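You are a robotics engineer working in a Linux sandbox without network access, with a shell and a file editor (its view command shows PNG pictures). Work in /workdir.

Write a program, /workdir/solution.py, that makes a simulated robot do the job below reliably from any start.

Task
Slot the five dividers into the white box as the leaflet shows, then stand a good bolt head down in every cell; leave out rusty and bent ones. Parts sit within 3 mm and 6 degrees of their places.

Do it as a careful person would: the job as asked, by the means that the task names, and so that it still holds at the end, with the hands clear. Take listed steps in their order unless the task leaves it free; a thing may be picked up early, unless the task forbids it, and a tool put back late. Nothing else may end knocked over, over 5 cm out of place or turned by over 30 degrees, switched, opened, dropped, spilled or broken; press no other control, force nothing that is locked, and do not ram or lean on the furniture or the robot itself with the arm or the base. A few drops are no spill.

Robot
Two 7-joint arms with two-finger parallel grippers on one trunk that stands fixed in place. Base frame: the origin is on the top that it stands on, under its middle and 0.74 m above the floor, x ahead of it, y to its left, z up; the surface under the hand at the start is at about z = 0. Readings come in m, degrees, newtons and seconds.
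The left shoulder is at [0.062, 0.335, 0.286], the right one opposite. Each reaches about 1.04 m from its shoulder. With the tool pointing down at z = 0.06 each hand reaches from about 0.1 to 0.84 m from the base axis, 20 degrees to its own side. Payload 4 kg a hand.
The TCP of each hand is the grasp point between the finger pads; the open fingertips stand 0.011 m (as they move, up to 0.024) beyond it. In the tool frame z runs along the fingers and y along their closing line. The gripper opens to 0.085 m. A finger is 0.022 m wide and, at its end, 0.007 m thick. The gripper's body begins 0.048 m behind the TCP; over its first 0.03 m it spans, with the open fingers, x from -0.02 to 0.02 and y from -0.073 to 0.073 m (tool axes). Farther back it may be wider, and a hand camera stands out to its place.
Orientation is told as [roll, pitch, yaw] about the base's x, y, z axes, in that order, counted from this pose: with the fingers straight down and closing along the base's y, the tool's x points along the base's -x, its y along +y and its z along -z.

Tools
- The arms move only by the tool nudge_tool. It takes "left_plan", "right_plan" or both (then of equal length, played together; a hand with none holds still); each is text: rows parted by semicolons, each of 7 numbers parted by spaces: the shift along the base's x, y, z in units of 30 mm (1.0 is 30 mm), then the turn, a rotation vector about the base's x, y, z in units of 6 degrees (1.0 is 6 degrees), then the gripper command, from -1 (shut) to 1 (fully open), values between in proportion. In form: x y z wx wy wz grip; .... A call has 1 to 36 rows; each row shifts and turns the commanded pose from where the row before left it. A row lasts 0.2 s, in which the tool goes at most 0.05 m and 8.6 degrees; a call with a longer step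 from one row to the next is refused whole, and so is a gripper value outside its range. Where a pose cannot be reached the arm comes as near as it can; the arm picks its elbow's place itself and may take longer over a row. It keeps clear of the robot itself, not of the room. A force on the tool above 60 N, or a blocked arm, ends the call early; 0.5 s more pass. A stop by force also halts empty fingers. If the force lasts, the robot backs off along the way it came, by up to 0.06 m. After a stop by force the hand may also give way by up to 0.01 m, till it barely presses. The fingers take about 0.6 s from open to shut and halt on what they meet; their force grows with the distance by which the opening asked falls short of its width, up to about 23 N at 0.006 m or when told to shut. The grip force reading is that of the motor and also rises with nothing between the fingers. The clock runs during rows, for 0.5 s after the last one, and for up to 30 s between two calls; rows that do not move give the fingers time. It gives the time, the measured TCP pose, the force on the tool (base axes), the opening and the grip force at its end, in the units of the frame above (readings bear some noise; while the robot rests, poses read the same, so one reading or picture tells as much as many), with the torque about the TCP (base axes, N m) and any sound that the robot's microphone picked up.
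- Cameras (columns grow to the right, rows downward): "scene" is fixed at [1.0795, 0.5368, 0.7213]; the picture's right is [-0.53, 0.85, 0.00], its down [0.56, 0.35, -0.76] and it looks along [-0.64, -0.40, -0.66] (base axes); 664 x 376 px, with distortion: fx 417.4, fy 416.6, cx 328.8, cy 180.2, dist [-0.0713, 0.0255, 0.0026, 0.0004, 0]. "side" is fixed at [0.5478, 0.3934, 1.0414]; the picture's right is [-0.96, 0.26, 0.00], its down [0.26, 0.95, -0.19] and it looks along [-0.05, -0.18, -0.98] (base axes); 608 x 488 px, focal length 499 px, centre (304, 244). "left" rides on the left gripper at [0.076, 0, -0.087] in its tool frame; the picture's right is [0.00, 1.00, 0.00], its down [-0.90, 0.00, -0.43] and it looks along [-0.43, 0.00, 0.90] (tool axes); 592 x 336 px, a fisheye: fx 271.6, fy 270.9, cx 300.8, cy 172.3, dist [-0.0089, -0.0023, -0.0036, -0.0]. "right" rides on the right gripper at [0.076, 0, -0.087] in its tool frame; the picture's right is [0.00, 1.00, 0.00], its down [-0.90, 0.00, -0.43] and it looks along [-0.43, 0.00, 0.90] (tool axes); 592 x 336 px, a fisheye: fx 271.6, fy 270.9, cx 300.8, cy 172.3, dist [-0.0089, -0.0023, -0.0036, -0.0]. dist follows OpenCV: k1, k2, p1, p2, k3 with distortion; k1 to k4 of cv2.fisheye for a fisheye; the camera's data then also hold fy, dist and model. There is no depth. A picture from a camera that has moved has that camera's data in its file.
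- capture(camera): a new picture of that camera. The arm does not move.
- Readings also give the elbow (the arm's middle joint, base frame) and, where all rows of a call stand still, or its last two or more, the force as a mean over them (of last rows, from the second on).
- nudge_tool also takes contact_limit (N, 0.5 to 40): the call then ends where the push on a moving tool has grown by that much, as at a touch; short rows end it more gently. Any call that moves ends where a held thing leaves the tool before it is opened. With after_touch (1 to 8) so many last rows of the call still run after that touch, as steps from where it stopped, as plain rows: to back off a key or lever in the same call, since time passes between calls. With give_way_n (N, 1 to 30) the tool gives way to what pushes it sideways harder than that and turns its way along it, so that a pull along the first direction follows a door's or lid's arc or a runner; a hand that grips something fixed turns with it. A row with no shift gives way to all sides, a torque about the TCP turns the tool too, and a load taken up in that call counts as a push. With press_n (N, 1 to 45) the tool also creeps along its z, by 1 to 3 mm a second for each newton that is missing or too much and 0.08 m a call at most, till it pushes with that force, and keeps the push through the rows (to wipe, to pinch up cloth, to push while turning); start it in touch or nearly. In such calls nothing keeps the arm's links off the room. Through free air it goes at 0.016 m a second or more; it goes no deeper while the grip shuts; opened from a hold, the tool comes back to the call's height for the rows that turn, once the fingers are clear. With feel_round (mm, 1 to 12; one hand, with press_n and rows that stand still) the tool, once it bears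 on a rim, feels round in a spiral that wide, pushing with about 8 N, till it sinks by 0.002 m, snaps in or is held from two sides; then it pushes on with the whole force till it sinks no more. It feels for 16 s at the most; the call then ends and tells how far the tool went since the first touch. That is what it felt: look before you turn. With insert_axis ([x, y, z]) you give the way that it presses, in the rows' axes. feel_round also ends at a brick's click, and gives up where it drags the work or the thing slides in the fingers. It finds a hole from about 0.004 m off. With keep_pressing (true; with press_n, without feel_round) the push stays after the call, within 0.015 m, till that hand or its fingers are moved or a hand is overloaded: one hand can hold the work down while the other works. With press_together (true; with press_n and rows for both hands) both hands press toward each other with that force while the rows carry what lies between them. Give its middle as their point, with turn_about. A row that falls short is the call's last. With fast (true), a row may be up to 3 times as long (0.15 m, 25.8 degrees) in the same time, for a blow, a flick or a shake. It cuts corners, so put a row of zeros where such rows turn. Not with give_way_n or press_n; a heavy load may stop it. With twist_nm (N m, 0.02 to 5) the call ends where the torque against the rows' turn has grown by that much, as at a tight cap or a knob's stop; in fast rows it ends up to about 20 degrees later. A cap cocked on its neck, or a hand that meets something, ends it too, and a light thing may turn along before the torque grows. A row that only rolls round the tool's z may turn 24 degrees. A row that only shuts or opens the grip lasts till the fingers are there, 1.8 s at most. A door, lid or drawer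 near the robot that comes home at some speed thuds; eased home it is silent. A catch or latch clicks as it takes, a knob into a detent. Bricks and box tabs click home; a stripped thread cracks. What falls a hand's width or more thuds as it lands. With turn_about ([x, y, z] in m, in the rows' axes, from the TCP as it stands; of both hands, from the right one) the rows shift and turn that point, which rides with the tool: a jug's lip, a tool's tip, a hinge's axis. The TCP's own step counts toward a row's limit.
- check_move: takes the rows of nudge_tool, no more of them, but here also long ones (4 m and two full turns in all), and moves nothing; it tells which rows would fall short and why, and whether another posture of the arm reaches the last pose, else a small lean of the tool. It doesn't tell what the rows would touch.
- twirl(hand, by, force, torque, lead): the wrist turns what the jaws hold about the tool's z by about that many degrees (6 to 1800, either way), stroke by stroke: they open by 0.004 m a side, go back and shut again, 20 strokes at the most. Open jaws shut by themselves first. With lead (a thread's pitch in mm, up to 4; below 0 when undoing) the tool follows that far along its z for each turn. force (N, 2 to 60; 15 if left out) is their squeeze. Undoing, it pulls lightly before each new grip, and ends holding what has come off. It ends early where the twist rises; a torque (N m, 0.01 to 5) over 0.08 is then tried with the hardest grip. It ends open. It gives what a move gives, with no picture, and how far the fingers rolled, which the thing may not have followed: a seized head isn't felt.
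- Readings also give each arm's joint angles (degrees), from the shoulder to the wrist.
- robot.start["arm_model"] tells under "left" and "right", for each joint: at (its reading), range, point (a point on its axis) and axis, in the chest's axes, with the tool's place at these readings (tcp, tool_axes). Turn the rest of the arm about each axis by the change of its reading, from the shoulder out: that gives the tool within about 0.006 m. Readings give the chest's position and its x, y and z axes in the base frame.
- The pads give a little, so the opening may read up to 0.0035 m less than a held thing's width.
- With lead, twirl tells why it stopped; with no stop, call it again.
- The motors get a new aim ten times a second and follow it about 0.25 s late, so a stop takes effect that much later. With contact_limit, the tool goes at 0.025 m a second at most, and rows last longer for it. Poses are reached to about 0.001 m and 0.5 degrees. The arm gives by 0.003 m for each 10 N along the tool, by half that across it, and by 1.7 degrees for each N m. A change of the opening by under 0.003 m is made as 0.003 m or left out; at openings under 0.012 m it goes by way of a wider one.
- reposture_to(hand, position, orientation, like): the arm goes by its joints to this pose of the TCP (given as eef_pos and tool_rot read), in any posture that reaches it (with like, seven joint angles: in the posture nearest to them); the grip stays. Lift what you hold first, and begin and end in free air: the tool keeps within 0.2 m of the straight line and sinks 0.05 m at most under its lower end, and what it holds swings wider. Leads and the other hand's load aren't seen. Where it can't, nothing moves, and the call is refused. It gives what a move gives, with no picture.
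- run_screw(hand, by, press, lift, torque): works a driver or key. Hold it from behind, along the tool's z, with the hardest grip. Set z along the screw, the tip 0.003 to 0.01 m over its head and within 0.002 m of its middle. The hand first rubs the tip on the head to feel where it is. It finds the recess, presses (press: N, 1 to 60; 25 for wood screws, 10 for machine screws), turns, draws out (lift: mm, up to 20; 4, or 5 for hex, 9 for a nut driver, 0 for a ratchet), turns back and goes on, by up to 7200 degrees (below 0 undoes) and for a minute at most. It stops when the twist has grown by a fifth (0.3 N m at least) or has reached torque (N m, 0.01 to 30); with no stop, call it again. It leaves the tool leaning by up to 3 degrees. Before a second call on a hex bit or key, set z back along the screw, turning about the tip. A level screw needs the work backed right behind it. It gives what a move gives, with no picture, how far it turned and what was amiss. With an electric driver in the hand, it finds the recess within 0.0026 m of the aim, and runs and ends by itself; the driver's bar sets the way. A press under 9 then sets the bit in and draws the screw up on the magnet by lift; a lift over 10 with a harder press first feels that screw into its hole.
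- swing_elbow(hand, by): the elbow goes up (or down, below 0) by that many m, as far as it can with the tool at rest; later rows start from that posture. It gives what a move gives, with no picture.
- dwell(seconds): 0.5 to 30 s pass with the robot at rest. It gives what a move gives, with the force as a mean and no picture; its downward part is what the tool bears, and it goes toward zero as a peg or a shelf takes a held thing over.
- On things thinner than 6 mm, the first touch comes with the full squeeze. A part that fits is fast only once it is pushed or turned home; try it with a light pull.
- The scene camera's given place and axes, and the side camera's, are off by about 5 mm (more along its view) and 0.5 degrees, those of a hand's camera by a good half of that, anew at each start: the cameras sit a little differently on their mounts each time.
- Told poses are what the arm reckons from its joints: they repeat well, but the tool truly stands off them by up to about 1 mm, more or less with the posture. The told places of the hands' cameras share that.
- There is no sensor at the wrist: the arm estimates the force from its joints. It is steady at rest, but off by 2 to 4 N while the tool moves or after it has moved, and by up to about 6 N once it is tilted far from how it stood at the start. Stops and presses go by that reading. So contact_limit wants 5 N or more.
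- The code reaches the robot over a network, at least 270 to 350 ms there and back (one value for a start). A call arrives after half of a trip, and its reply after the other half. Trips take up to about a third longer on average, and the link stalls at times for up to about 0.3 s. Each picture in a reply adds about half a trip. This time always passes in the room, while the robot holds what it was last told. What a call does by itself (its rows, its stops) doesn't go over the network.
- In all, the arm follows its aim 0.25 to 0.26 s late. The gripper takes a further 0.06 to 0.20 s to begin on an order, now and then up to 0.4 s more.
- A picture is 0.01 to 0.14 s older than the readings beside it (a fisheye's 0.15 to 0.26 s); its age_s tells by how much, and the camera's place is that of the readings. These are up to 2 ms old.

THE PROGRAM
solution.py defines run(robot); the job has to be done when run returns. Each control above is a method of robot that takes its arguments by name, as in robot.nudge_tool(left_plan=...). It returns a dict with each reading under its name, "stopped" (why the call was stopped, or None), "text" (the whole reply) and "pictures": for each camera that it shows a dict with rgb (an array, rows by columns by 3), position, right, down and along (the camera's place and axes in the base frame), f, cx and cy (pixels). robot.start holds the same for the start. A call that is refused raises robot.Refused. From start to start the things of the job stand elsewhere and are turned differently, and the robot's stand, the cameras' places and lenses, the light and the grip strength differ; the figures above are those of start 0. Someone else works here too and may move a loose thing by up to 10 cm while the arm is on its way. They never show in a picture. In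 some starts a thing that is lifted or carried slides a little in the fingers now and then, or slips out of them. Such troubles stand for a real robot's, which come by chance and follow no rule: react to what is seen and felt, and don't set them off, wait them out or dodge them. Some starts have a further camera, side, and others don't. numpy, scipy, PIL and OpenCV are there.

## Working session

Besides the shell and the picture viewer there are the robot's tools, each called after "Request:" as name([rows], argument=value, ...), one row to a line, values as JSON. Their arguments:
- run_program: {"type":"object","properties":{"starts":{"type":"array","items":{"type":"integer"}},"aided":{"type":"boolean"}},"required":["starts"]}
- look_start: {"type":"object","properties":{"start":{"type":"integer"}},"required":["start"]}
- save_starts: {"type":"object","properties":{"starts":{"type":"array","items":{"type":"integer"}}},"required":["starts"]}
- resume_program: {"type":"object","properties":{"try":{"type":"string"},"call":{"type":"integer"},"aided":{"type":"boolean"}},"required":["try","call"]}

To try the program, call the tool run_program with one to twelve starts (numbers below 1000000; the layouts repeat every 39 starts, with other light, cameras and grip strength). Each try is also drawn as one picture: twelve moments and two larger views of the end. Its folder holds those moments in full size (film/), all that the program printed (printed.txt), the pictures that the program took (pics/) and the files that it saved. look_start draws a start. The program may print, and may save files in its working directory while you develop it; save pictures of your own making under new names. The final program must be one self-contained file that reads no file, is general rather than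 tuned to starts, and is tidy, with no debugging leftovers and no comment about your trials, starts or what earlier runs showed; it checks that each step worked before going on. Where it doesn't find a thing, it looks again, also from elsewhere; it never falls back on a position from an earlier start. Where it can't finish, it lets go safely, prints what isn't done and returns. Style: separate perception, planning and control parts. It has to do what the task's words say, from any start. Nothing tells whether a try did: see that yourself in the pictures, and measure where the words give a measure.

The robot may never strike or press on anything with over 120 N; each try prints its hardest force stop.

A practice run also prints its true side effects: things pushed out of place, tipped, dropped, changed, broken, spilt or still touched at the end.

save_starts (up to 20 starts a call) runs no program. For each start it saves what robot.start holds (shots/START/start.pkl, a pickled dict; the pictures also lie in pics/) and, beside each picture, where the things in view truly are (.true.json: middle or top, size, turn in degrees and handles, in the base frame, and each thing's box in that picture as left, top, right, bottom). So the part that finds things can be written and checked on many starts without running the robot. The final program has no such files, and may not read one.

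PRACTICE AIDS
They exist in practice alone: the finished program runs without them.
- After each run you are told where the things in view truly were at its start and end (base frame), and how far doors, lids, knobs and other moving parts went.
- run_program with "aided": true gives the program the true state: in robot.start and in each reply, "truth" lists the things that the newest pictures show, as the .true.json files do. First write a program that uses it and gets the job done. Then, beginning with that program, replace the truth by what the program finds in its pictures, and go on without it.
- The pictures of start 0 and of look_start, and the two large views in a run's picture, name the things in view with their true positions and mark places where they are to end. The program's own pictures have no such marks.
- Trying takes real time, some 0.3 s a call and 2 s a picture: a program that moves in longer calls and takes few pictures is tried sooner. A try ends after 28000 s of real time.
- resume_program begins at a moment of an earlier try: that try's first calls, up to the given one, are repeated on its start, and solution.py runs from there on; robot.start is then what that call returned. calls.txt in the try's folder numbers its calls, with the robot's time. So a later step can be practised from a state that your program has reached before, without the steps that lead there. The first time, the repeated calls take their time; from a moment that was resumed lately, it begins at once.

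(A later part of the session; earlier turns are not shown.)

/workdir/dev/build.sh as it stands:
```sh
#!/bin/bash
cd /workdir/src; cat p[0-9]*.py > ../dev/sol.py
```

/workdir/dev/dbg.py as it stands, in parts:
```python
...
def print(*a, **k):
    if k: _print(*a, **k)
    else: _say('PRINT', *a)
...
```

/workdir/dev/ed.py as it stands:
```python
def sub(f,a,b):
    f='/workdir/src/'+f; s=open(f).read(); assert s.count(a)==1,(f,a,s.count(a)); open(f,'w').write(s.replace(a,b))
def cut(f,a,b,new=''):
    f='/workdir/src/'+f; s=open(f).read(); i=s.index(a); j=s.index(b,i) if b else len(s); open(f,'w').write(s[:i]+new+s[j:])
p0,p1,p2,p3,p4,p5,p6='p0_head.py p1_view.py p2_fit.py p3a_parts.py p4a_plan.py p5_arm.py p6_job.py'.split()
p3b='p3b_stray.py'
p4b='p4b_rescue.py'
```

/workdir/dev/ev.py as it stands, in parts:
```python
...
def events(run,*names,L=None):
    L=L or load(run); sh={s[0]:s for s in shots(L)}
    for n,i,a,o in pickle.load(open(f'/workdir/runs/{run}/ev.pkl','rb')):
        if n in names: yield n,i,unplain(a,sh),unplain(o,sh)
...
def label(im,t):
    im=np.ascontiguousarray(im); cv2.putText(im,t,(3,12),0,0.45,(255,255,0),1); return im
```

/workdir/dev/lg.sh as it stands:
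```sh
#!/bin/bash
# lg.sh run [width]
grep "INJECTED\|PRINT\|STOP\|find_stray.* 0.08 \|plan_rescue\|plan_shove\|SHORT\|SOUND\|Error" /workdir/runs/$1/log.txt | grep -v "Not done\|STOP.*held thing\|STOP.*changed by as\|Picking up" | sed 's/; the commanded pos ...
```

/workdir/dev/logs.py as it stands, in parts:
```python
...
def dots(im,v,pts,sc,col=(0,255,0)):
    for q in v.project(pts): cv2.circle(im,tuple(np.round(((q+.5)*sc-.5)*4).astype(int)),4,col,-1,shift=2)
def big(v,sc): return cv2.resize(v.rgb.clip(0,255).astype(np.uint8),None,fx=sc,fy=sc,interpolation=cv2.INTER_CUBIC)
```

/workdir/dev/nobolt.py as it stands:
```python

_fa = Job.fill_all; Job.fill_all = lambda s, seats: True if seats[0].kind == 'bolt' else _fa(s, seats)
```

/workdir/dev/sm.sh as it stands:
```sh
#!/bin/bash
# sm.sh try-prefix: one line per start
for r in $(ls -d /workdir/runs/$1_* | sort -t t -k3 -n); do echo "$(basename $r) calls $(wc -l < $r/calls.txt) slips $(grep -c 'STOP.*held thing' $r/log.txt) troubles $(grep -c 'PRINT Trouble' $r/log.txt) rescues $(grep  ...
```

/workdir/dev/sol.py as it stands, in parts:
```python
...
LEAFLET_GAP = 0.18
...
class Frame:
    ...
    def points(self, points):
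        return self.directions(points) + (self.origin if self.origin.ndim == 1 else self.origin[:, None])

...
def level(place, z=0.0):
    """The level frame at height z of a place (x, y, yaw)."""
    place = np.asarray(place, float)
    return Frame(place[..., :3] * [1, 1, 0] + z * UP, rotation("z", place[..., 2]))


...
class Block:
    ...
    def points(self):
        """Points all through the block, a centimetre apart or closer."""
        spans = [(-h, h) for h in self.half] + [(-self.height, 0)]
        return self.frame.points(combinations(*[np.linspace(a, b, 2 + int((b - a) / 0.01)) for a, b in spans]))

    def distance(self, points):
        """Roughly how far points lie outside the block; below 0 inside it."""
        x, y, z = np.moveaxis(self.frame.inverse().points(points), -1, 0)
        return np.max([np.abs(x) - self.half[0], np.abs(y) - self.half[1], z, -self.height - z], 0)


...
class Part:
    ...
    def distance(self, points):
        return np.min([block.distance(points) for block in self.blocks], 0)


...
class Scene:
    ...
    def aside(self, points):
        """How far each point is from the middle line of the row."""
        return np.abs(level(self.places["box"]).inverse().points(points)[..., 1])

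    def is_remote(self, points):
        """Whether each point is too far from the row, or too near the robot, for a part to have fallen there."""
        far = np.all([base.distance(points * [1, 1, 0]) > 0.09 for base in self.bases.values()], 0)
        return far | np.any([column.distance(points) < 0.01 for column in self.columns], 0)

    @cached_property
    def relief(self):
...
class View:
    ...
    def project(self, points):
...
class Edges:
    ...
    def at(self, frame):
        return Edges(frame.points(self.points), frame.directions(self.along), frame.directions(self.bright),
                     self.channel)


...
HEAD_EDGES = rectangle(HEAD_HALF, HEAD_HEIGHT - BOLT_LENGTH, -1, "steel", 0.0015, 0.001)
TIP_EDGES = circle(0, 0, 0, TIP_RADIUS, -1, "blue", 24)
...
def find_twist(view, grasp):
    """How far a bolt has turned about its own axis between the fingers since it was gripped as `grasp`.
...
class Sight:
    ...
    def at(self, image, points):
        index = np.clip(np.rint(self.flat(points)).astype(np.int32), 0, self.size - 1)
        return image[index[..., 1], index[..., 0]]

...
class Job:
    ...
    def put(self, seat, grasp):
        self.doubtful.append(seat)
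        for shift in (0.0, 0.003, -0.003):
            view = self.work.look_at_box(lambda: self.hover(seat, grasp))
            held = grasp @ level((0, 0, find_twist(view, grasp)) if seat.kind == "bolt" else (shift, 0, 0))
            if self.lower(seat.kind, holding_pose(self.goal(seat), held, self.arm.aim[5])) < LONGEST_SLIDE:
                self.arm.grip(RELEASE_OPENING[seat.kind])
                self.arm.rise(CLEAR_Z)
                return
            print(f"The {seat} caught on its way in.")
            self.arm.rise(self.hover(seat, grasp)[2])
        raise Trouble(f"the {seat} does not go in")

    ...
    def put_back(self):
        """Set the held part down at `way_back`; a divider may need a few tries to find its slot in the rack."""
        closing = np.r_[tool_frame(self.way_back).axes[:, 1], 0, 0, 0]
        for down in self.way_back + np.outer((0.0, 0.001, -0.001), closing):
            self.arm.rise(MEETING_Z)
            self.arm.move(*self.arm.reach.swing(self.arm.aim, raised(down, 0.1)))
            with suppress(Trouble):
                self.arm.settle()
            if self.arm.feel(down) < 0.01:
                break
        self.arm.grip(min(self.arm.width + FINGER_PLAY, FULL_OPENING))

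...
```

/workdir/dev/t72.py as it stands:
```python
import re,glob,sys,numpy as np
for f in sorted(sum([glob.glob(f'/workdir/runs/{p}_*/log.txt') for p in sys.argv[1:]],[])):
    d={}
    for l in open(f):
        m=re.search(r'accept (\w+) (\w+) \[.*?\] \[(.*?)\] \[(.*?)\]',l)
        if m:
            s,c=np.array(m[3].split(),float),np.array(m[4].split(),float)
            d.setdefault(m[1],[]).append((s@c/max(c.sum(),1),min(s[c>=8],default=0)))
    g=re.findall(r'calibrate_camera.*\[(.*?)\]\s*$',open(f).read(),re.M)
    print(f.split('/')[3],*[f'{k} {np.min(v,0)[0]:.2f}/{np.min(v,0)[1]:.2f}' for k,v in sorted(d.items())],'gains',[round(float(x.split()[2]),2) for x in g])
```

Request:
run_program(starts=[141,151,112,159,114,120,113,144])

```text
start 141: the program ran to its end; ended at 1789 s after 781 calls; force stops 0; side effects: none; picture: runs/024_start141/film.png
truly, at the start (base frame, m): short divider middle [0.57, -0.239, 0.036], turned 82.0 degrees; short divider middle [0.534, -0.234, 0.036], turned 82.0 degrees; short divider middle [0.499, -0.228, 0.036], turned 82.0 degrees; long divider middle [0.463, -0.223, 0.036], turned 82.0 degrees; long divider middle [0.428, -0.218, 0.036], turned 82.0 degrees; bright long bolt middle [0.57, 0.128, 0.046], turned 79.0 degrees; bright long bolt middle [0.57, 0.22, 0.046], turned 72.0 degrees; bright long bolt middle [0.57, 0.266, 0.046], turned 80.0 degrees; bright long bolt middle [0.57, 0.312, 0.046], turned 102.0 degrees; bright long bolt middle [0.52, 0.128, 0.046], turned 77.0 degrees; bright long bolt middle [0.52, 0.174, 0.046], turned 100.0 degrees; bright long bolt middle [0.52, 0.22, 0.046], turned 79.0 degrees; bright long bolt middle [0.52, 0.312, 0.046], turned 91.0 degrees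; bright long bolt middle [0.47, 0.128, 0.046], turned 109.0 degrees; bright long bolt middle [0.47, 0.174, 0.046], turned 65.0 degrees; bright long bolt middle [0.47, 0.266, 0.046], turned 71.0 degrees
truly, at the end (base frame, m): short divider middle [0.519, 0.009, 0.038], turned 0.0 degrees; short divider middle [0.519, -0.058, 0.038], turned 0.0 degrees; short divider middle [0.519, -0.025, 0.038], turned 180.0 degrees; long divider middle [0.503, -0.025, 0.038], turned 90.0 degrees; long divider middle [0.536, -0.025, 0.038], turned 90.0 degrees; bright long bolt middle [0.487, 0.025, 0.048], turned 89.0 degrees; bright long bolt middle [0.487, -0.075, 0.048], turned 90.0 degrees; bright long bolt middle [0.552, -0.008, 0.048], turned 90.0 degrees; bright long bolt middle [0.487, -0.041, 0.048], turned -91.0 degrees; bright long bolt middle [0.486, -0.008, 0.048], turned 91.0 degrees; bright long bolt middle [0.552, -0.074, 0.048], turned 90.0 degrees; bright long bolt middle [0.519, -0.007, 0.048], turned 89.0 degrees; bright long bolt middle [0.552, 0.026, 0.048], turned 89.0 degrees; bright long bolt middle [0.519, -0.074, 0.048], turned 89.0 degrees; bright long bolt middle [0.519, -0.041, 0.048], turned 91.0 degrees; bright long bolt middle [0.553, -0.041, 0.048], turned 90.0 degrees

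start 151: the program ran to its end; ended at 1306 s after 599 calls; force stops 0; side effects: none; picture: runs/024_start151/film.png
truly, at the start (base frame, m): short divider middle [0.753, 0.218, 0.036], turned -178.0 degrees; short divider middle [0.754, 0.182, 0.036], turned -178.0 degrees; short divider middle [0.756, 0.146, 0.036], turned -178.0 degrees; long divider middle [0.757, 0.11, 0.036], turned -178.0 degrees; long divider middle [0.759, 0.074, 0.036], turned -178.0 degrees; bright long bolt middle [0.372, 0.22, 0.046], turned 169.0 degrees; bright long bolt middle [0.28, 0.22, 0.046], turned 162.0 degrees; bright long bolt middle [0.234, 0.22, 0.046], turned 170.0 degrees; bright long bolt middle [0.188, 0.22, 0.046], turned -168.0 degrees; bright long bolt middle [0.372, 0.17, 0.046], turned 167.0 degrees; bright long bolt middle [0.326, 0.17, 0.046], turned -170.0 degrees; bright long bolt middle [0.28, 0.17, 0.046], turned 169.0 degrees; bright long bolt middle [0.188, 0.17, 0.046], turned -179.0 degrees; bright long bolt middle [0.372, 0.12, 0.046], turned -161.0 degrees; bright long bolt middle [0.326, 0.12, 0.046], turned 155.0 degrees; bright long bolt middle [0.234, 0.12, 0.046], turned 161.0 degrees
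truly, at the end (base frame, m): short divider middle [0.492, 0.17, 0.038], turned 90.0 degrees; short divider middle [0.558, 0.171, 0.038], turned 90.0 degrees; short divider middle [0.525, 0.17, 0.038], turned 91.0 degrees; long divider middle [0.525, 0.154, 0.038], turned -180.0 degrees; long divider middle [0.525, 0.187, 0.038], turned -180.0 degrees; bright long bolt middle [0.476, 0.136, 0.048], turned 1.0 degrees; bright long bolt middle [0.509, 0.17, 0.048], turned 180.0 degrees; bright long bolt middle [0.509, 0.138, 0.048], turned -179.0 degrees; bright long bolt middle [0.542, 0.136, 0.048], turned -180.0 degrees; bright long bolt middle [0.574, 0.203, 0.048], turned -179.0 degrees; bright long bolt middle [0.575, 0.17, 0.048], turned -180.0 degrees; bright long bolt middle [0.508, 0.203, 0.048], turned 180.0 degrees; bright long bolt middle [0.476, 0.202, 0.048], turned -179.0 degrees; bright long bolt middle [0.575, 0.138, 0.048], turned -180.0 degrees; bright long bolt middle [0.542, 0.171, 0.048], turned 179.0 degrees; bright long bolt middle [0.542, 0.203, 0.048], turned -180.0 degrees

start 112: the program ran to its end; ended at 1557 s after 664 calls; force stops 0; side effects: none; picture: runs/024_start112/film.png
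truly, at the start (base frame, m): short divider middle [0.753, 0.218, 0.036], turned -178.0 degrees; short divider middle [0.754, 0.182, 0.036], turned -178.0 degrees; short divider middle [0.756, 0.146, 0.036], turned -178.0 degrees; long divider middle [0.757, 0.11, 0.036], turned -178.0 degrees; long divider middle [0.759, 0.074, 0.036], turned -178.0 degrees; bright long bolt middle [0.372, 0.22, 0.046], turned 169.0 degrees; bright long bolt middle [0.28, 0.22, 0.046], turned 162.0 degrees; bright long bolt middle [0.234, 0.22, 0.046], turned 170.0 degrees; bright long bolt middle [0.188, 0.22, 0.046], turned -168.0 degrees; bright long bolt middle [0.372, 0.17, 0.046], turned 167.0 degrees; bright long bolt middle [0.326, 0.17, 0.046], turned -170.0 degrees; bright long bolt middle [0.28, 0.17, 0.046], turned 169.0 degrees; bright long bolt middle [0.188, 0.17, 0.046], turned -179.0 degrees; bright long bolt middle [0.372, 0.12, 0.046], turned -161.0 degrees; bright long bolt middle [0.326, 0.12, 0.046], turned 155.0 degrees; bright long bolt middle [0.234, 0.12, 0.046], turned 161.0 degrees
truly, at the end (base frame, m): short divider middle [0.525, 0.171, 0.038], turned 90.0 degrees; short divider middle [0.558, 0.171, 0.038], turned 90.0 degrees; short divider middle [0.492, 0.17, 0.038], turned 90.0 degrees; long divider middle [0.525, 0.154, 0.038], turned 180.0 degrees; long divider middle [0.525, 0.187, 0.038], turned 180.0 degrees; bright long bolt middle [0.476, 0.17, 0.048], turned 179.0 degrees; bright long bolt middle [0.542, 0.204, 0.048], turned 180.0 degrees; bright long bolt middle [0.476, 0.135, 0.048], turned -1.0 degrees; bright long bolt middle [0.542, 0.136, 0.048], turned 179.0 degrees; bright long bolt middle [0.575, 0.171, 0.048], turned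 179.0 degrees; bright long bolt middle [0.574, 0.138, 0.048], turned 180.0 degrees; bright long bolt middle [0.542, 0.171, 0.048], turned 180.0 degrees; bright long bolt middle [0.508, 0.138, 0.048], turned -180.0 degrees; bright long bolt middle [0.476, 0.204, 0.048], turned -179.0 degrees; bright long bolt middle [0.509, 0.171, 0.048], turned 180.0 degrees; bright long bolt middle [0.509, 0.204, 0.048], turned -180.0 degrees

start 159: the program ran to its end; ended at 819 s after 425 calls; force stops 0; side effects: none; picture: runs/024_start159/film.png
truly, at the start (base frame, m): short divider middle [0.715, 0.243, 0.036], turned -172.0 degrees; short divider middle [0.72, 0.208, 0.036], turned -172.0 degrees; short divider middle [0.725, 0.172, 0.036], turned -172.0 degrees; long divider middle [0.73, 0.136, 0.036], turned -172.0 degrees; long divider middle [0.735, 0.101, 0.036], turned -172.0 degrees; bright long bolt middle [0.372, 0.22, 0.046], turned 169.0 degrees; bright long bolt middle [0.28, 0.22, 0.046], turned 162.0 degrees; bright long bolt middle [0.234, 0.22, 0.046], turned 170.0 degrees; bright long bolt middle [0.188, 0.22, 0.046], turned -168.0 degrees; bright long bolt middle [0.372, 0.17, 0.046], turned 167.0 degrees; bright long bolt middle [0.326, 0.17, 0.046], turned -170.0 degrees; bright long bolt middle [0.28, 0.17, 0.046], turned 169.0 degrees; bright long bolt middle [0.188, 0.17, 0.046], turned -179.0 degrees; bright long bolt middle [0.372, 0.12, 0.046], turned -161.0 degrees; bright long bolt middle [0.326, 0.12, 0.046], turned 155.0 degrees; bright long bolt middle [0.234, 0.12, 0.046], turned 161.0 degrees
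truly, at the end (base frame, m): short divider middle [0.525, 0.169, 0.038], turned 90.0 degrees; short divider middle [0.558, 0.169, 0.038], turned 90.0 degrees; short divider middle [0.492, 0.169, 0.038], turned 90.0 degrees; long divider middle [0.525, 0.153, 0.038], turned 180.0 degrees; long divider middle [0.525, 0.186, 0.038], turned 180.0 degrees; bright long bolt middle [0.476, 0.136, 0.048], turned -179.0 degrees; bright long bolt middle [0.542, 0.203, 0.048], turned -179.0 degrees; bright long bolt middle [0.508, 0.137, 0.048], turned 179.0 degrees; bright long bolt middle [0.542, 0.136, 0.048], turned -180.0 degrees; bright long bolt middle [0.574, 0.169, 0.048], turned -180.0 degrees; bright long bolt middle [0.574, 0.137, 0.048], turned 180.0 degrees; bright long bolt middle [0.541, 0.17, 0.048], turned -180.0 degrees; bright long bolt middle [0.475, 0.169, 0.048], turned 179.0 degrees; bright long bolt middle [0.476, 0.203, 0.048], turned 179.0 degrees; bright long bolt middle [0.508, 0.17, 0.048], turned -180.0 degrees; bright long bolt middle [0.508, 0.203, 0.048], turned -180.0 degrees

start 114: the program ran to its end; ended at 893 s after 448 calls; force stops 0; side effects: none; picture: runs/024_start114/film.png
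truly, at the start (base frame, m): short divider middle [0.747, 0.247, 0.036], turned 178.0 degrees; short divider middle [0.746, 0.211, 0.036], turned 178.0 degrees; short divider middle [0.745, 0.175, 0.036], turned 178.0 degrees; long divider middle [0.744, 0.139, 0.036], turned 178.0 degrees; long divider middle [0.743, 0.103, 0.036], turned 178.0 degrees; bright long bolt middle [0.372, 0.22, 0.046], turned 169.0 degrees; bright long bolt middle [0.28, 0.22, 0.046], turned 162.0 degrees; bright long bolt middle [0.234, 0.22, 0.046], turned 170.0 degrees; bright long bolt middle [0.188, 0.22, 0.046], turned -168.0 degrees; bright long bolt middle [0.372, 0.17, 0.046], turned 167.0 degrees; bright long bolt middle [0.326, 0.17, 0.046], turned -170.0 degrees; bright long bolt middle [0.28, 0.17, 0.046], turned 169.0 degrees; bright long bolt middle [0.188, 0.17, 0.046], turned -179.0 degrees; bright long bolt middle [0.372, 0.12, 0.046], turned -161.0 degrees; bright long bolt middle [0.326, 0.12, 0.046], turned 155.0 degrees; bright long bolt middle [0.234, 0.12, 0.046], turned 161.0 degrees
truly, at the end (base frame, m): short divider middle [0.492, 0.169, 0.038], turned 90.0 degrees; short divider middle [0.558, 0.169, 0.038], turned 90.0 degrees; short divider middle [0.525, 0.169, 0.038], turned 90.0 degrees; long divider middle [0.525, 0.153, 0.038], turned -180.0 degrees; long divider middle [0.526, 0.186, 0.038], turned 180.0 degrees; bright long bolt middle [0.541, 0.17, 0.048], turned 180.0 degrees; bright long bolt middle [0.541, 0.202, 0.048], turned -180.0 degrees; bright long bolt middle [0.508, 0.137, 0.048], turned 180.0 degrees; bright long bolt middle [0.542, 0.136, 0.048], turned -180.0 degrees; bright long bolt middle [0.574, 0.17, 0.048], turned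 -180.0 degrees; bright long bolt middle [0.575, 0.137, 0.048], turned 180.0 degrees; bright long bolt middle [0.475, 0.135, 0.048], turned 0.0 degrees; bright long bolt middle [0.476, 0.202, 0.048], turned 180.0 degrees; bright long bolt middle [0.476, 0.169, 0.048], turned 179.0 degrees; bright long bolt middle [0.509, 0.169, 0.048], turned 180.0 degrees; bright long bolt middle [0.509, 0.202, 0.048], turned 180.0 degrees

start 120: the program ran to its end; ended at 1604 s after 698 calls; force stops 0; side effects: none; picture: runs/024_start120/film.png
truly, at the start (base frame, m): short divider middle [0.715, 0.243, 0.036], turned -172.0 degrees; short divider middle [0.72, 0.208, 0.036], turned -172.0 degrees; short divider middle [0.725, 0.172, 0.036], turned -172.0 degrees; long divider middle [0.73, 0.136, 0.036], turned -172.0 degrees; long divider middle [0.735, 0.101, 0.036], turned -172.0 degrees; bright long bolt middle [0.372, 0.22, 0.046], turned 169.0 degrees; bright long bolt middle [0.28, 0.22, 0.046], turned 162.0 degrees; bright long bolt middle [0.234, 0.22, 0.046], turned 170.0 degrees; bright long bolt middle [0.188, 0.22, 0.046], turned -168.0 degrees; bright long bolt middle [0.372, 0.17, 0.046], turned 167.0 degrees; bright long bolt middle [0.326, 0.17, 0.046], turned -170.0 degrees; bright long bolt middle [0.28, 0.17, 0.046], turned 169.0 degrees; bright long bolt middle [0.188, 0.17, 0.046], turned -179.0 degrees; bright long bolt middle [0.372, 0.12, 0.046], turned -161.0 degrees; bright long bolt middle [0.326, 0.12, 0.046], turned 155.0 degrees; bright long bolt middle [0.234, 0.12, 0.046], turned 161.0 degrees
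truly, at the end (base frame, m): short divider middle [0.492, 0.169, 0.038], turned 90.0 degrees; short divider middle [0.558, 0.169, 0.038], turned 90.0 degrees; short divider middle [0.525, 0.169, 0.038], turned -90.0 degrees; long divider middle [0.525, 0.185, 0.038], turned -180.0 degrees; long divider middle [0.525, 0.152, 0.038], turned 0.0 degrees; bright long bolt middle [0.509, 0.169, 0.048], turned 179.0 degrees; bright long bolt middle [0.542, 0.203, 0.048], turned 180.0 degrees; bright long bolt middle [0.476, 0.17, 0.048], turned -180.0 degrees; bright long bolt middle [0.542, 0.136, 0.048], turned 180.0 degrees; bright long bolt middle [0.476, 0.135, 0.048], turned 0.0 degrees; bright long bolt middle [0.509, 0.202, 0.048], turned 180.0 degrees; bright long bolt middle [0.575, 0.137, 0.048], turned 180.0 degrees; bright long bolt middle [0.509, 0.135, 0.048], turned 180.0 degrees; bright long bolt middle [0.542, 0.169, 0.048], turned -179.0 degrees; bright long bolt middle [0.476, 0.203, 0.048], turned 179.0 degrees; bright long bolt middle [0.575, 0.169, 0.048], turned 180.0 degrees

start 113: the program ran to its end; ended at 1120 s after 533 calls; force stops 0; side effects: none; picture: runs/024_start113/film.png
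truly, at the start (base frame, m): short divider middle [0.73, 0.237, 0.036], turned -164.0 degrees; short divider middle [0.739, 0.203, 0.036], turned -164.0 degrees; short divider middle [0.749, 0.168, 0.036], turned -164.0 degrees; long divider middle [0.759, 0.133, 0.036], turned -164.0 degrees; long divider middle [0.768, 0.098, 0.036], turned -164.0 degrees; bright long bolt middle [0.372, 0.22, 0.046], turned 169.0 degrees; bright long bolt middle [0.28, 0.22, 0.046], turned 162.0 degrees; bright long bolt middle [0.234, 0.22, 0.046], turned 170.0 degrees; bright long bolt middle [0.188, 0.22, 0.046], turned -168.0 degrees; bright long bolt middle [0.372, 0.17, 0.046], turned 167.0 degrees; bright long bolt middle [0.326, 0.17, 0.046], turned -170.0 degrees; bright long bolt middle [0.28, 0.17, 0.046], turned 169.0 degrees; bright long bolt middle [0.188, 0.17, 0.046], turned -179.0 degrees; bright long bolt middle [0.372, 0.12, 0.046], turned -161.0 degrees; bright long bolt middle [0.326, 0.12, 0.046], turned 155.0 degrees; bright long bolt middle [0.234, 0.12, 0.046], turned 161.0 degrees
truly, at the end (base frame, m): short divider middle [0.492, 0.17, 0.038], turned 90.0 degrees; short divider middle [0.559, 0.169, 0.038], turned 90.0 degrees; short divider middle [0.526, 0.17, 0.038], turned 90.0 degrees; long divider middle [0.525, 0.153, 0.038], turned 180.0 degrees; long divider middle [0.526, 0.186, 0.038], turned 180.0 degrees; bright long bolt middle [0.475, 0.138, 0.048], turned 0.0 degrees; bright long bolt middle [0.509, 0.17, 0.048], turned 179.0 degrees; bright long bolt middle [0.477, 0.202, 0.048], turned -180.0 degrees; bright long bolt middle [0.542, 0.136, 0.048], turned -180.0 degrees; bright long bolt middle [0.575, 0.203, 0.048], turned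 -179.0 degrees; bright long bolt middle [0.575, 0.17, 0.048], turned 179.0 degrees; bright long bolt middle [0.509, 0.203, 0.048], turned -2.0 degrees; bright long bolt middle [0.509, 0.136, 0.048], turned -180.0 degrees; bright long bolt middle [0.542, 0.17, 0.048], turned 179.0 degrees; bright long bolt middle [0.574, 0.137, 0.048], turned 179.0 degrees; bright long bolt middle [0.543, 0.202, 0.048], turned 180.0 degrees

start 144: the program ran to its end; ended at 1387 s after 626 calls; force stops 0; side effects: none; picture: runs/024_start144/film.png
truly, at the start (base frame, m): short divider middle [0.763, 0.247, 0.036], turned 174.0 degrees; short divider middle [0.759, 0.211, 0.036], turned 174.0 degrees; short divider middle [0.756, 0.175, 0.036], turned 174.0 degrees; long divider middle [0.752, 0.139, 0.036], turned 174.0 degrees; long divider middle [0.749, 0.103, 0.036], turned 174.0 degrees; bright long bolt middle [0.37, 0.216, 0.046], turned 169.0 degrees; bright long bolt middle [0.278, 0.215, 0.046], turned 163.0 degrees; bright long bolt middle [0.232, 0.214, 0.046], turned 170.0 degrees; bright long bolt middle [0.186, 0.214, 0.046], turned -167.0 degrees; bright long bolt middle [0.371, 0.166, 0.046], turned 168.0 degrees; bright long bolt middle [0.325, 0.165, 0.046], turned -170.0 degrees; bright long bolt middle [0.279, 0.165, 0.046], turned 170.0 degrees; bright long bolt middle [0.187, 0.164, 0.046], turned -178.0 degrees; bright long bolt middle [0.371, 0.116, 0.046], turned -161.0 degrees; bright long bolt middle [0.325, 0.115, 0.046], turned 156.0 degrees; bright long bolt middle [0.233, 0.114, 0.046], turned 161.0 degrees
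truly, at the end (base frame, m): short divider middle [0.493, 0.171, 0.038], turned 90.0 degrees; short divider middle [0.559, 0.171, 0.038], turned 90.0 degrees; short divider middle [0.526, 0.171, 0.038], turned 90.0 degrees; long divider middle [0.526, 0.154, 0.038], turned 180.0 degrees; long divider middle [0.526, 0.187, 0.038], turned 180.0 degrees; bright long bolt middle [0.477, 0.17, 0.048], turned 180.0 degrees; bright long bolt middle [0.476, 0.137, 0.048], turned 0.0 degrees; bright long bolt middle [0.51, 0.136, 0.048], turned 180.0 degrees; bright long bolt middle [0.542, 0.137, 0.048], turned -180.0 degrees; bright long bolt middle [0.541, 0.204, 0.048], turned 179.0 degrees; bright long bolt middle [0.509, 0.204, 0.048], turned 179.0 degrees; bright long bolt middle [0.575, 0.138, 0.048], turned -180.0 degrees; bright long bolt middle [0.509, 0.17, 0.048], turned 180.0 degrees; bright long bolt middle [0.542, 0.17, 0.048], turned -180.0 degrees; bright long bolt middle [0.476, 0.204, 0.048], turned 180.0 degrees; bright long bolt middle [0.575, 0.171, 0.048], turned 179.0 degrees
```

```bash
cd /workdir; dev/sm.sh 024; python dev/t72.py 024; for s in 141 151 112 120; do echo "== $s"; dev/lg.sh 024_start$s 120 | grep -v "SHORT\|INJECTED put-back" | sed 's/\[\[.*//' | head -40; done
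```

```text
024_start112 calls 664 slips 0 troubles 6 rescues 4 shoves 0 done
024_start113 calls 533 slips 0 troubles 5 rescues 3 shoves 0 done
024_start114 calls 448 slips 0 troubles 4 rescues 1 shoves 0 done
024_start120 calls 698 slips 0 troubles 7 rescues 5 shoves 0 done
024_start141 calls 781 slips 0 troubles 7 rescues 4 shoves 0 done
024_start144 calls 626 slips 0 troubles 6 rescues 4 shoves 0 done
024_start151 calls 599 slips 1 troubles 6 rescues 3 shoves 0 done
024_start159 calls 425 slips 0 troubles 3 rescues 1 shoves 0 done
024_start112 box 0.92/0.92 rack 0.64/0.47 tray 0.59/0.51 gains [1.15, 1.04]
024_start113 box 0.93/0.91 rack 0.72/0.68 tray 0.64/0.54 gains [1.14, 0.87]
024_start114 box 0.93/0.87 rack 0.66/0.63 tray 0.66/0.48 gains [1.12, 1.01]
024_start120 box 0.91/0.88 rack 0.76/0.72 tray 0.70/0.57 gains [1.09, 1.06]
024_start141 box 0.92/0.91 rack 0.85/0.78 tray 0.69/0.55 gains [1.22, 1.09]
024_start144 box 0.92/0.91 rack 0.67/0.66 tray 0.66/0.41 gains [1.09, 1.04]
024_start151 box 0.92/0.91 rack 0.78/0.73 tray 0.21/0.06 gains [1.03, 1.01]
024_start159 box 0.93/0.92 rack 0.73/0.60 tray 0.70/0.58 gains [0.9, 0.95]
== 141
[116] INJECTED [ 497.1 -148.9 153.8 0.1 -2.9 -128.91]
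[116] Trouble: injected drop
[187] find_stray short 0.08 merit 0.49 [ 498. -176. 35.] tilt 1 
[187] plan_rescue left [ 498.81 -175.2 67.69 0.87 5.29 -298.13] 0.003 grasp None
[312] INJECTED [568.4 177.4 190.4 1.4 2.6 165.01]
[312] Trouble: injected drop
[487] INJECTED [ 559.7 229.9 191.2 2.8 2.3 -170.71]
[487] Trouble: injected drop
[546] find_stray bolt 0.08 merit 1.03 [571. 261. 30.] tilt 92 
[555] find_stray bolt 0.08 merit 0.73 [523. 256. 35.] tilt 89 
[555] plan_rescue left [ 572.47 293.83 48.86 0.68 1.82 -271.48] 0.012 LIFT ONLY None
[562] Trouble: the fallen part cannot be turned upright from where it lay
[622] find_stray bolt 0.08 merit 1.12 [ 556. -188. 25.] tilt 106 
[632] find_stray bolt 0.08 merit 0.73 [523. 256. 35.] tilt 88 
[632] plan_rescue right [ 555.68 -217.67 48.84 -0.82 4.27 -91.71] 0.026 grasp 
[658] The bolt at (-50, +33) mm sits badly; setting it again.
[729] find_stray bolt 0.08 merit 0.75 [523. 256. 33.] tilt 85 
[729] plan_rescue left [ 554.35 260.95 49.26 2.02 -5.15 -171.48] 0.026 grasp 
[781] All fives and twelve bolts are in place.
== 151
[128] Trouble: stopped in row 4 (left hand): the held thing left the tool
[160] Looking again for the tray.
[177] INJECTED [419.2 209. 191.2 -1.1 1.7 81.81]
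[177] Trouble: injected drop
[204] find_stray bolt 0.08 merit 0.97 [341. 236. 30.] tilt 91 
[204] plan_rescue left [312.7 259.36 45.13 -32.85 -9.59 -18.09] 0.012 LIFT ONLY None
[209] Trouble: the fallen part cannot be turned upright from where it lay
[243] find_stray bolt 0.08 merit 1.13 [699. 174. 23.] tilt 102 
[243] plan_rescue left [ 708.68 164.83 45.3 -10.33 1.72 -207.02] 0.012 grasp 
[279] The bolt at (-50, -33) mm sits badly; setting it again.
[355] INJECTED [ 224.8 124.3 188.1 -0.9 0.6 -105.11]
[355] Trouble: injected drop
[547] find_stray bolt 0.08 merit 1.01 [146. 125. 20.] tilt 119 
[547] plan_rescue right [145.03 125.09 37.62 -1.08 -9.03 -5.32] 0.012 grasp 
[599] All fives and twelve bolts are in place.
== 112
[78] INJECTED [676. 189.3 153.5 -1.1 7.6 150.71]
[78] Trouble: injected drop
[130] find_stray short 0.08 merit 0.52 [663. 195. 31.] tilt 35 
[130] plan_rescue left [ 659.18 176.71 57.98 -34.03 6.94 -181.65] 0.003 grasp None
[364] INJECTED [ 245.2 206.5 189.6 2.3 0.4 -100.91]
[364] Trouble: injected drop
[482] find_stray bolt 0.08 merit 1.03 [203. 217. 30.] tilt 90 
[482] plan_rescue right [ 188.72 218.42 46.46 3.8 -0.31 -182.22] 0.012 LIFT ONLY None
[490] Trouble: the fallen part cannot be turned upright from where it lay
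[548] find_stray bolt 0.08 merit 1.04 [200. 129. 30.] tilt 91 
[548] plan_rescue right [ 185.22 130.41 46.28 1.52 1.25 -182.51] 0.012 LIFT ONLY None
[557] Trouble: the fallen part cannot be turned upright from where it lay
[614] find_stray bolt 0.08 merit 0.98 [357. 126. 33.] tilt 100 
[614] plan_rescue left [ 358.7 125.9 49.37 0.35 0.04 -181.42] 0.012 grasp 
[664] All fives and twelve bolts are in place.
== 120
[56] INJECTED [ 545.8 166.1 154.5 -2. 5. -178.91]
[56] Trouble: injected drop
[112] find_stray long 0.08 merit 0.6 [638. 176. 57.] tilt 59 
[112] plan_rescue left [633.97 211.42 93.77 -44.71 10.24 -16.25] 0.003 grasp None
[190] INJECTED [695.8 177.3 154.5 -0.3 -3. 179.51]
[190] Trouble: injected drop
[246] find_stray short 0.08 merit 0.59 [721. 148. 26.] tilt 91 
[246] plan_rescue left [ 689.15 142.96 45.42 -0.82 -0.3 -171.47] 0.048 grasp 
[368] INJECTED [422.7 166.3 191.1 -1.8 2. 80.11]
[368] Trouble: injected drop
[401] find_stray bolt 0.08 merit 0.66 [587. -33. 8.] tilt 97 
[401] plan_rescue None
[499] INJECTED [281.8 218.2 190.7 2.4 -1.5 -98.41]
[499] Trouble: injected drop
[533] find_stray bolt 0.08 merit 1.11 [337. 152. 29.] tilt 90 
[541] find_stray bolt 0.08 merit 0.7 [585. -31. 19.] tilt 85 
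[541] plan_rescue left [ 339.24 150.56 48.67 -6.78 -0.09 -162.16] 0.012 grasp 
[643] find_stray bolt 0.08 merit 1.04 [193. 222. 31.] tilt 91 
[643] plan_rescue right [ 194.79 222.66 47.1 1.1 1.48 -180.57] 0.012 grasp 
[698] All fives and twelve bolts are in place.
```

```bash
cd /workdir; for s in 141 151 112 120 113 114 144 159; do echo -n "$s: "; grep -A4 "INJECTED put-back" runs/024_start$s/log.txt | grep "feel" | sed 's/.*feel \[ *//; s/\].*//' | awk '{printf "%s ", $3}'; echo; done; for s in 113 114 144 159; do echo "== $s"; dev/lg.sh 024_start$s 120 | grep -v "SHORT\|INJECTED put-back\|injected drop" | sed 's/\[\[.*//' | head -24; done
```

```text
141: -2.1 -1.3 -1. 
151: -1.55 -1.16 
112: -1.45 -1. 
120: -13.66 -13.66 -0.9 -0.6 
113: -1.05 -13.6 -13. 
114: -0.96 -1.9 -1. 
144: -1.45 -14.36 -14.86 -0.7 
159: -0.56 -0.6 
== 113
[169] INJECTED [547.1 205. 190.8 -0.6 -0.6 88.61]
[196] find_stray bolt 0.08 merit 0.92 [564. 206. 69.] tilt 88 
[196] plan_rescue left [ 561.48 206.36 85.31 -0.49 1.88 -180.99] 0.012 grasp 
[359] INJECTED [445.6 198.2 190.6 1.2 3. 85.91]
[391] find_stray bolt 0.08 merit 0.85 [426. 187. 42.] tilt 47 
[391] plan_rescue right [423.3 187.82 57.38 -2.96 -2.68 -2.46] 0.012 LIFT ONLY None
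[399] Trouble: the fallen part cannot be turned upright from where it lay
[435] find_stray bolt 0.08 merit 1.02 [390. 162. 32.] tilt 101 
[435] plan_rescue right [389.09 167.8 51.15 -15.27 1.74 -4.78] 0.012 grasp 
[464] The bolt at (-16, +33) mm sits badly; setting it again.
[533] All fives and twelve bolts are in place.
== 114
[257] INJECTED [511.3 172.6 190.5 -0.9 -2.3 88.61]
[288] find_stray bolt 0.08 merit 1.06 [506. 171. 68.] tilt 91 
[288] plan_rescue left [ 500.91 171.31 87.4 -0.9 9.21 -182.84] 0.012 grasp 
[448] All fives and twelve bolts are in place.
== 144
[203] INJECTED [361.3 211.7 190.9 -0.7 2.8 78.71]
[234] find_stray bolt 0.08 merit 0.7 [377. 198. 31.] tilt 90 
[234] plan_rescue left [407.31 191.58 45.61 -40.83 -7.59 -28.66] 0.012 LIFT ONLY None
[239] Trouble: the fallen part cannot be turned upright from where it lay
[271] find_stray bolt 0.08 merit 0.67 [377. 197. 32.] tilt 96 
[271] plan_rescue None
[485] find_stray bolt 0.08 merit 1.05 [373. 195. 31.] tilt 95 
[485] plan_rescue right [373.12 195.44 47.97 -2.53 4.65 -24.58] 0.012 grasp 
[510] The bolt at (-50, -33) mm caught on its way in.
[515] The bolt at (-50, -33) mm caught on its way in.
[521] The bolt at (-50, -33) mm caught on its way in.
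[522] Trouble: the bolt at (-50, -33) mm does not go in
[584] find_stray bolt 0.08 merit 1.03 [358. 150. 58.] tilt 0 
[584] plan_rescue left [ 358.19 150.34 100.8 0.03 0.17 -118.47] 0.012 grasp None
[626] All fives and twelve bolts are in place.
== 159
[79] INJECTED [664.2 234.7 154.2 -0.1 -3.2 157.41]
[131] find_stray short 0.08 merit 0.44 [660. 221. 34.] tilt 24 
[131] plan_rescue left [ 657.51 207.69 63.78 -24.19 4.87 -187.73] 0.003 grasp None
[425] All fives and twelve bolts are in place.
```

```bash
cd /workdir; for s in 120 113 144; do echo "== $s"; grep -A9 "INJECTED put-back" runs/024_start$s/log.txt | grep "feel\|put-back" | cut -c1-110 | head -10; done; echo; awk -F'[][]' '$2>=485 && $2<=532' runs/024_start144/log.txt | grep -v SHORT | cut -c1-170
```

```text
== 120
[25] PRINT Trouble: INJECTED put-back
[29]   feel [ -1.14   0.22 -13.66  -0.1    0.     0.1 ] [-1.4, -1.3, 0.2] 0.0029
[34]   feel [ -0.7    0.13 -13.66  -0.3   -0.2    0.2 ] [-0.9, 0.3, -0.1] 0.0029
[39]   feel [ -0.99   0.31 -13.66   0.1    0.2   -0.  ] [0.7, -1.1, 1.0] 0.0029
[156] PRINT Trouble: INJECTED put-back
[159]   feel [-0.22  0.5  -0.9   0.1   0.3   0.22] [-0.9, -0.8, 2.5] 0.0029
[172]   feel [ 0.73 -0.44  0.   -0.1   0.    0.29] [0.3, -1.3, -0.1] 0.0253
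[320] PRINT Trouble: INJECTED put-back
[322]   feel [ 0.37 -0.16 -0.6  -0.1   0.2   0.12] [-0.4, -0.5, 2.1] 0.0116
[336]   feel [-0.15 -0.66 -0.3   0.2   0.    0.05] [0.4, -1.2, 0.0] 0.0304
== 113
[27] PRINT Trouble: INJECTED put-back
[30]   feel [ 0.23 -0.38 -1.05 -0.2   0.1   0.13] [-0.8, -0.1, 2.1] 0.0028
[44]   feel [ 0.04 -0.14 -0.16 -0.1   0.1   0.05] [-0.5, -0.8, 1.7] 0.0252
[82] PRINT Trouble: INJECTED put-back
[86]   feel [ -0.17  -0.37 -13.6    0.1    0.    -0.01] [-1.3, -0.9, 1.7] 0.0028
[89]   feel [ -0.51  -0.44 -13.     0.1   -0.1   -0.01] [-1.4, 0.1, 0.4] 0.0028
[92]   feel [ -0.53   1.   -13.1    0.1   -0.1   -0.01] [-1.9, 0.2, 1.9] 0.0028
== 144
[26] PRINT Trouble: INJECTED put-back
[29]   feel [-0.57  0.19 -1.45  0.    0.   -0.35] [0.3, 0.7, 2.9] 0.0028
[43]   feel [0.32 0.38 0.55 0.1  0.2  0.1 ] [2.6, 3.5, -0.3] 0.0252
[79] PRINT Trouble: INJECTED put-back
[85]   feel [ -0.94  -0.1  -14.36   0.     0.1   -0.16] [-0.3, -0.2, -0.5] 0.0028
[90]   feel [ -0.82   0.3  -14.86   0.    -0.1    0.04] [1.0, 2.1, 1.3] 0.0028
[95]   feel [-0.25  0.5  -1.36 -0.1  -0.6   0.04] [-0.3, 1.3, 2.2] 0.0028
[170] PRINT Trouble: INJECTED put-back
[172]   feel [-0.44 -0.38 -0.7   0.1   0.1  -0.  ] [0.1, 0.8, 1.6] 0.0116
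[185]   feel [ 0.11 -0.25 -0.1   0.2   0.    0.  ] [2.1, 2.2, 1.6] 0.0304

[485]   find_stray bolt 0.08 merit 1.05 [373. 195.  31.] tilt 95 
[485]   plan_rescue right [373.12 195.44  47.97  -2.53   4.65 -24.58] 0.012 grasp [[377.0, 154.0, 180.0, -0.0, -45.0, -270.0], [377.0, 197.0, 200.0, 27.0, 38.0, -231.0]]
[485] PRINT Picking up a fallen part for the bolt at (-50, -33) mm from the box's middle
[492]   feel [-0.18 -0.36 -0.93  0.37  0.15 -0.28] [-0.7, -3.7, 0.6] 0.0232
[493]   pinch right 0.0116 [-1.0, -1.8, 1.9] [-0.38 -0.86 -1.03 -0.03 -0.15 -0.38]
[501]   feel [ 0.53 -0.89 -0.09 -0.33  0.06 -0.17] [0.2, 1.6, 0.4] 0.0336
[502]   pinch left 0.0116 [0.7, 2.2, 0.6] [-0.17 -0.19  0.01  0.27  0.06 -0.17]
[505]   hand_over done 0.0116
[508]   accept box True [0.5258, 0.1718, 0.0047] [0.95 0.91] [73 43]
[508]   find_twist -25.5
[510] STOP stopped in row 5 (left hand): the force on the tool changed by as much [0.4765, 0.139, 0.135] [0.6, 0.1, 0.4] 0.0116 t 1140.0
[510]   feel [ -0.05  -0.47 -45.    -0.2   -0.1    0.08] [0.6, 0.1, 0.4] 0.0116
[510] PRINT The bolt at (-50, -33) mm from the box's middle caught on its way in.
[513]   accept box True [0.5261, 0.1717, 0.0049] [0.96 0.91] [72 43]
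[513]   find_twist -29.7
[515] STOP stopped in row 5 (left hand): the force on the tool changed by as much [0.4769, 0.1381, 0.1348] [-0.8, 1.3, 1.3] 0.0116 t 1149.5
[515]   feel [ -0.18   0.32 -44.8    0.     0.1   -0.13] [-0.8, 1.3, 1.3] 0.0116
[515] PRINT The bolt at (-50, -33) mm from the box's middle caught on its way in.
[518]   accept box True [0.526, 0.1718, 0.0045] [0.96 0.91] [72 43]
[518]   find_twist -24.6
[521] STOP stopped in row 5 (left hand): the force on the tool changed by as much [0.4769, 0.138, 0.135] [2.4, -1.2, 0.3] 0.0116 t 1160.3
[521]   feel [ -0.26   0.56 -45.     0.1   -0.2    0.04] [2.4, -1.2, 0.3] 0.0116
[521] PRINT The bolt at (-50, -33) mm from the box's middle caught on its way in.
[522] PRINT Trouble: the bolt at (-50, -33) mm from the box's middle does not go in
[525]   feel [-0.15 -0.85  0.3   0.1   0.3  -0.08] [-0.4, 1.5, 0.1] 0.0116
[531]   accept box True [0.5262, 0.1714, 0.0038] [0.99 1.  ] [103  72]
[531]   find_seated_bolt None
```

```bash
cd /workdir/dev; cat > t82.py <<'E'
from ev import *
import sys
ims=[]
for run,call in (('024_start144',508),('024_start151',270),('024_start113',455),('024_start141',650)):
    n,i,a,o=min(events(run,'find_twist'),key=lambda e:abs(e[1]-call))
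    v,g=a; fr=v.tool@g@S.level((0,0,o)); im=big(v,4)
    dots(im,v,S.HEAD_EDGES.at(fr).points,4); dots(im,v,S.TIP_EDGES.at(fr).points,4,(255,0,0))
    c=((v.project(fr.points([0,0,-0.035]))+.5)*4).astype(int); im=cv2.copyMakeBorder(im,300,300,300,300,0)[c[1]:c[1]+600,c[0]+140:c[0]+460]
    ims.append(label(im,f'{run[-3:]} {i} {o*57.3:.1f}'))
cv2.imwrite('/workdir/view/a.png',np.hstack(ims)[:,:,::-1])
E
python t82.py; for s in 151 113 141; do grep -B12 "sits badly" ../runs/024_start$s/log.txt | grep "find_twist\|find_seated_bolt\|feel" | tail -3| cut -c1-100; done
```

```text
[273]   find_twist 5.9
[275]   feel [-0.59 -0.32 -2.8  -0.1  -0.1  -0.3 ] [-0.5, -0.3, 5.4] 0.0116
[279]   find_seated_bolt [0.39 3.05 0.01 0.   0.   0.85]
[455]   find_twist -0.3
[460]   feel [ 0.32 -0.39  0.8  -0.1  -0.4   0.05] [-0.8, 0.5, 1.3] 0.0115
[464]   find_seated_bolt [-0.25 -2.19  0.01  0.    0.    2.37]
[652]   find_twist -0.4
[654]   feel [-0.52 -0.11 -1.96 -0.1  -0.1   0.2 ] [-2.8, 2.1, 5.5] 0.0116
[658]   find_seated_bolt [ 0.61 -3.25  0.01  0.    0.   -0.9 ]
```

View /workdir/view/a.png

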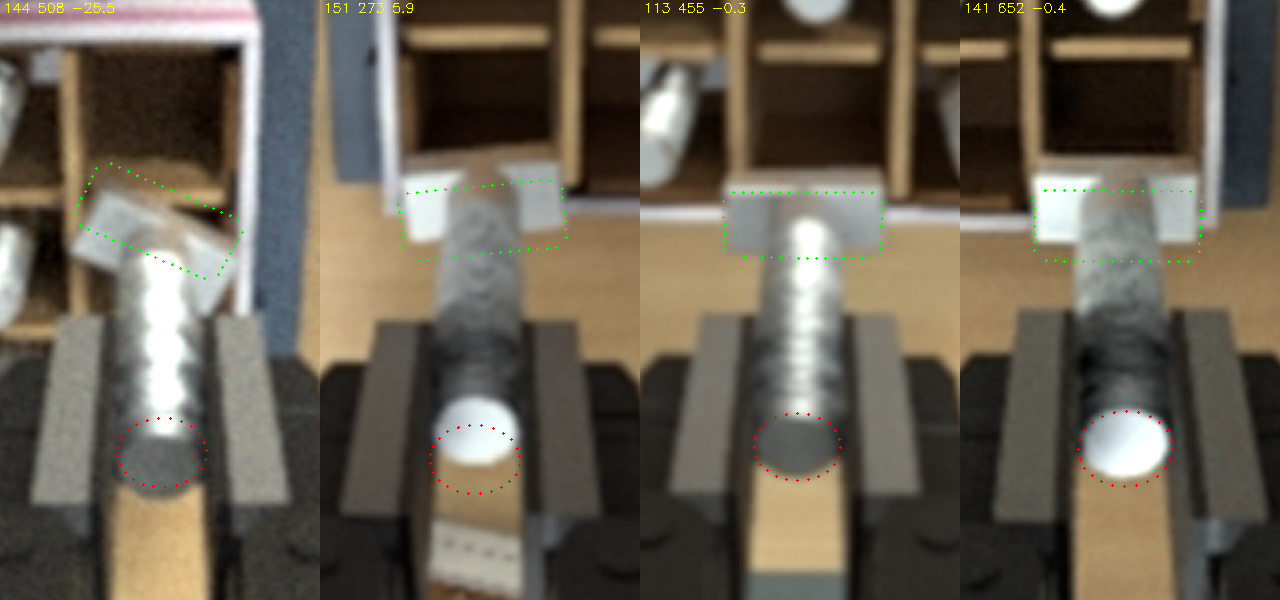

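```bash
cd /workdir/dev; cat > e16.py <<'E'
from ed import *
sub(p6,"level((0, 0, find_twist(view, grasp))","level((0, shift, find_twist(view, grasp))")
sub(p6,"np.outer((0.0, 0.001, -0.001), closing)","np.outer((0, 1, -1, 2, -2, 3, -3), 0.0008 * closing)")
sub(p0,'''        far = np.all([base.distance(points * [1, 1, 0]) > 0.09 for base in self.bases.values()], 0)
        return far | np.any([column.distance(points) < 0.01 for column in self.columns], 0)
''','''        far = np.all([base.distance(points * [1, 1, 0]) > 0.09 for base in self.bases.values()], 0)
        at_robot = np.any([column.distance(points) < 0.01 for column in self.columns], 0)
        return far | at_robot | (self.aside(points) > LEAFLET_GAP)
''')
E
python e16.py; ./build.sh; cp -r ../src src_old11
cat > lint.py <<'E'
import ast,re,sys,collections
src=open('/workdir/dev/sol.py').read(); t=ast.parse(src)
print('lines',src.count('\n'),'long',[i+1 for i,l in enumerate(src.split('\n')) if len(l)>120],'trailing',[i+1 for i,l in enumerate(src.split('\n')) if l!=l.rstrip()])
used=collections.Counter()
for n in ast.walk(t):
    if isinstance(n,ast.Name) and isinstance(n.ctx,ast.Load): used[n.id]+=1
    if isinstance(n,ast.Attribute) and isinstance(n.ctx,ast.Load): used[n.attr]+=1
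for n in ast.walk(t):
    names=[]
    if isinstance(n,(ast.FunctionDef,ast.ClassDef)): names=[n.name]
    elif isinstance(n,(ast.Import,ast.ImportFrom)): names=[a.asname or a.name for a in n.names]
    elif isinstance(n,ast.Name) and isinstance(n.ctx,ast.Store): names=[n.id]
    elif isinstance(n,ast.Attribute) and isinstance(n.ctx,ast.Store): names=[n.attr]
    for x in names:
        if not used[x] and not x.startswith('_'): print('unused',x,n.lineno)
for f in ast.walk(t):
    if isinstance(f,ast.FunctionDef):
        loads={n.id for n in ast.walk(f) if isinstance(n,ast.Name) and isinstance(n.ctx,ast.Load)}
        for a in f.args.args:
            if a.arg not in loads and a.arg!='self': print('unused arg',f.name,a.arg)
        for n in ast.walk(f):
            if isinstance(n,ast.Name) and isinstance(n.ctx,ast.Store) and n.id not in loads and n.id!='_': print('unused local',f.name,n.id)
print('triple blank',[m.start() for m in re.finditer(r'\n{4,}',src)],'end',repr(src[-30:]))
print('comments',[l for l in src.split('\n') if '#' in l and '====' not in l])
print('io',re.findall(r'\bopen\(|pickle|truth|time\.',src))
E
python lint.py
```

```text
lines 2109 long [] trailing []
unused run 2103
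unused arg shape view
unused arg shape view
unused arg tip_shape view
triple blank [] end ':", trouble)\n    job.finish()\n'
comments ['# Shapes of the parts and of the hand', '# Perception: pictures', '# Perception: finding outlines', '# Perception: fitting shapes to a fraction of a pixel', '# Perception: dividers', '# Perception: bolts', '# Perception: a part that has fallen and lies anyhow', '# Planning', '# Planning: picking up a part that has fallen', '# Control: one arm', '# Control: looking round the workplace', '# Control: the job']
io []
```

```bash
cd /workdir/dev; (cat sol.py dbg.py inj.py nobolt.py; echo; echo "_P = {'long': 0.35, 'short': 0.35, 'bolt': 0.0}; _WINDOW = (0.8, 3.4)") > ../solution.py; python -c "import ast;ast.parse(open('/workdir/solution.py').read())"
```

```text
(no output)
```

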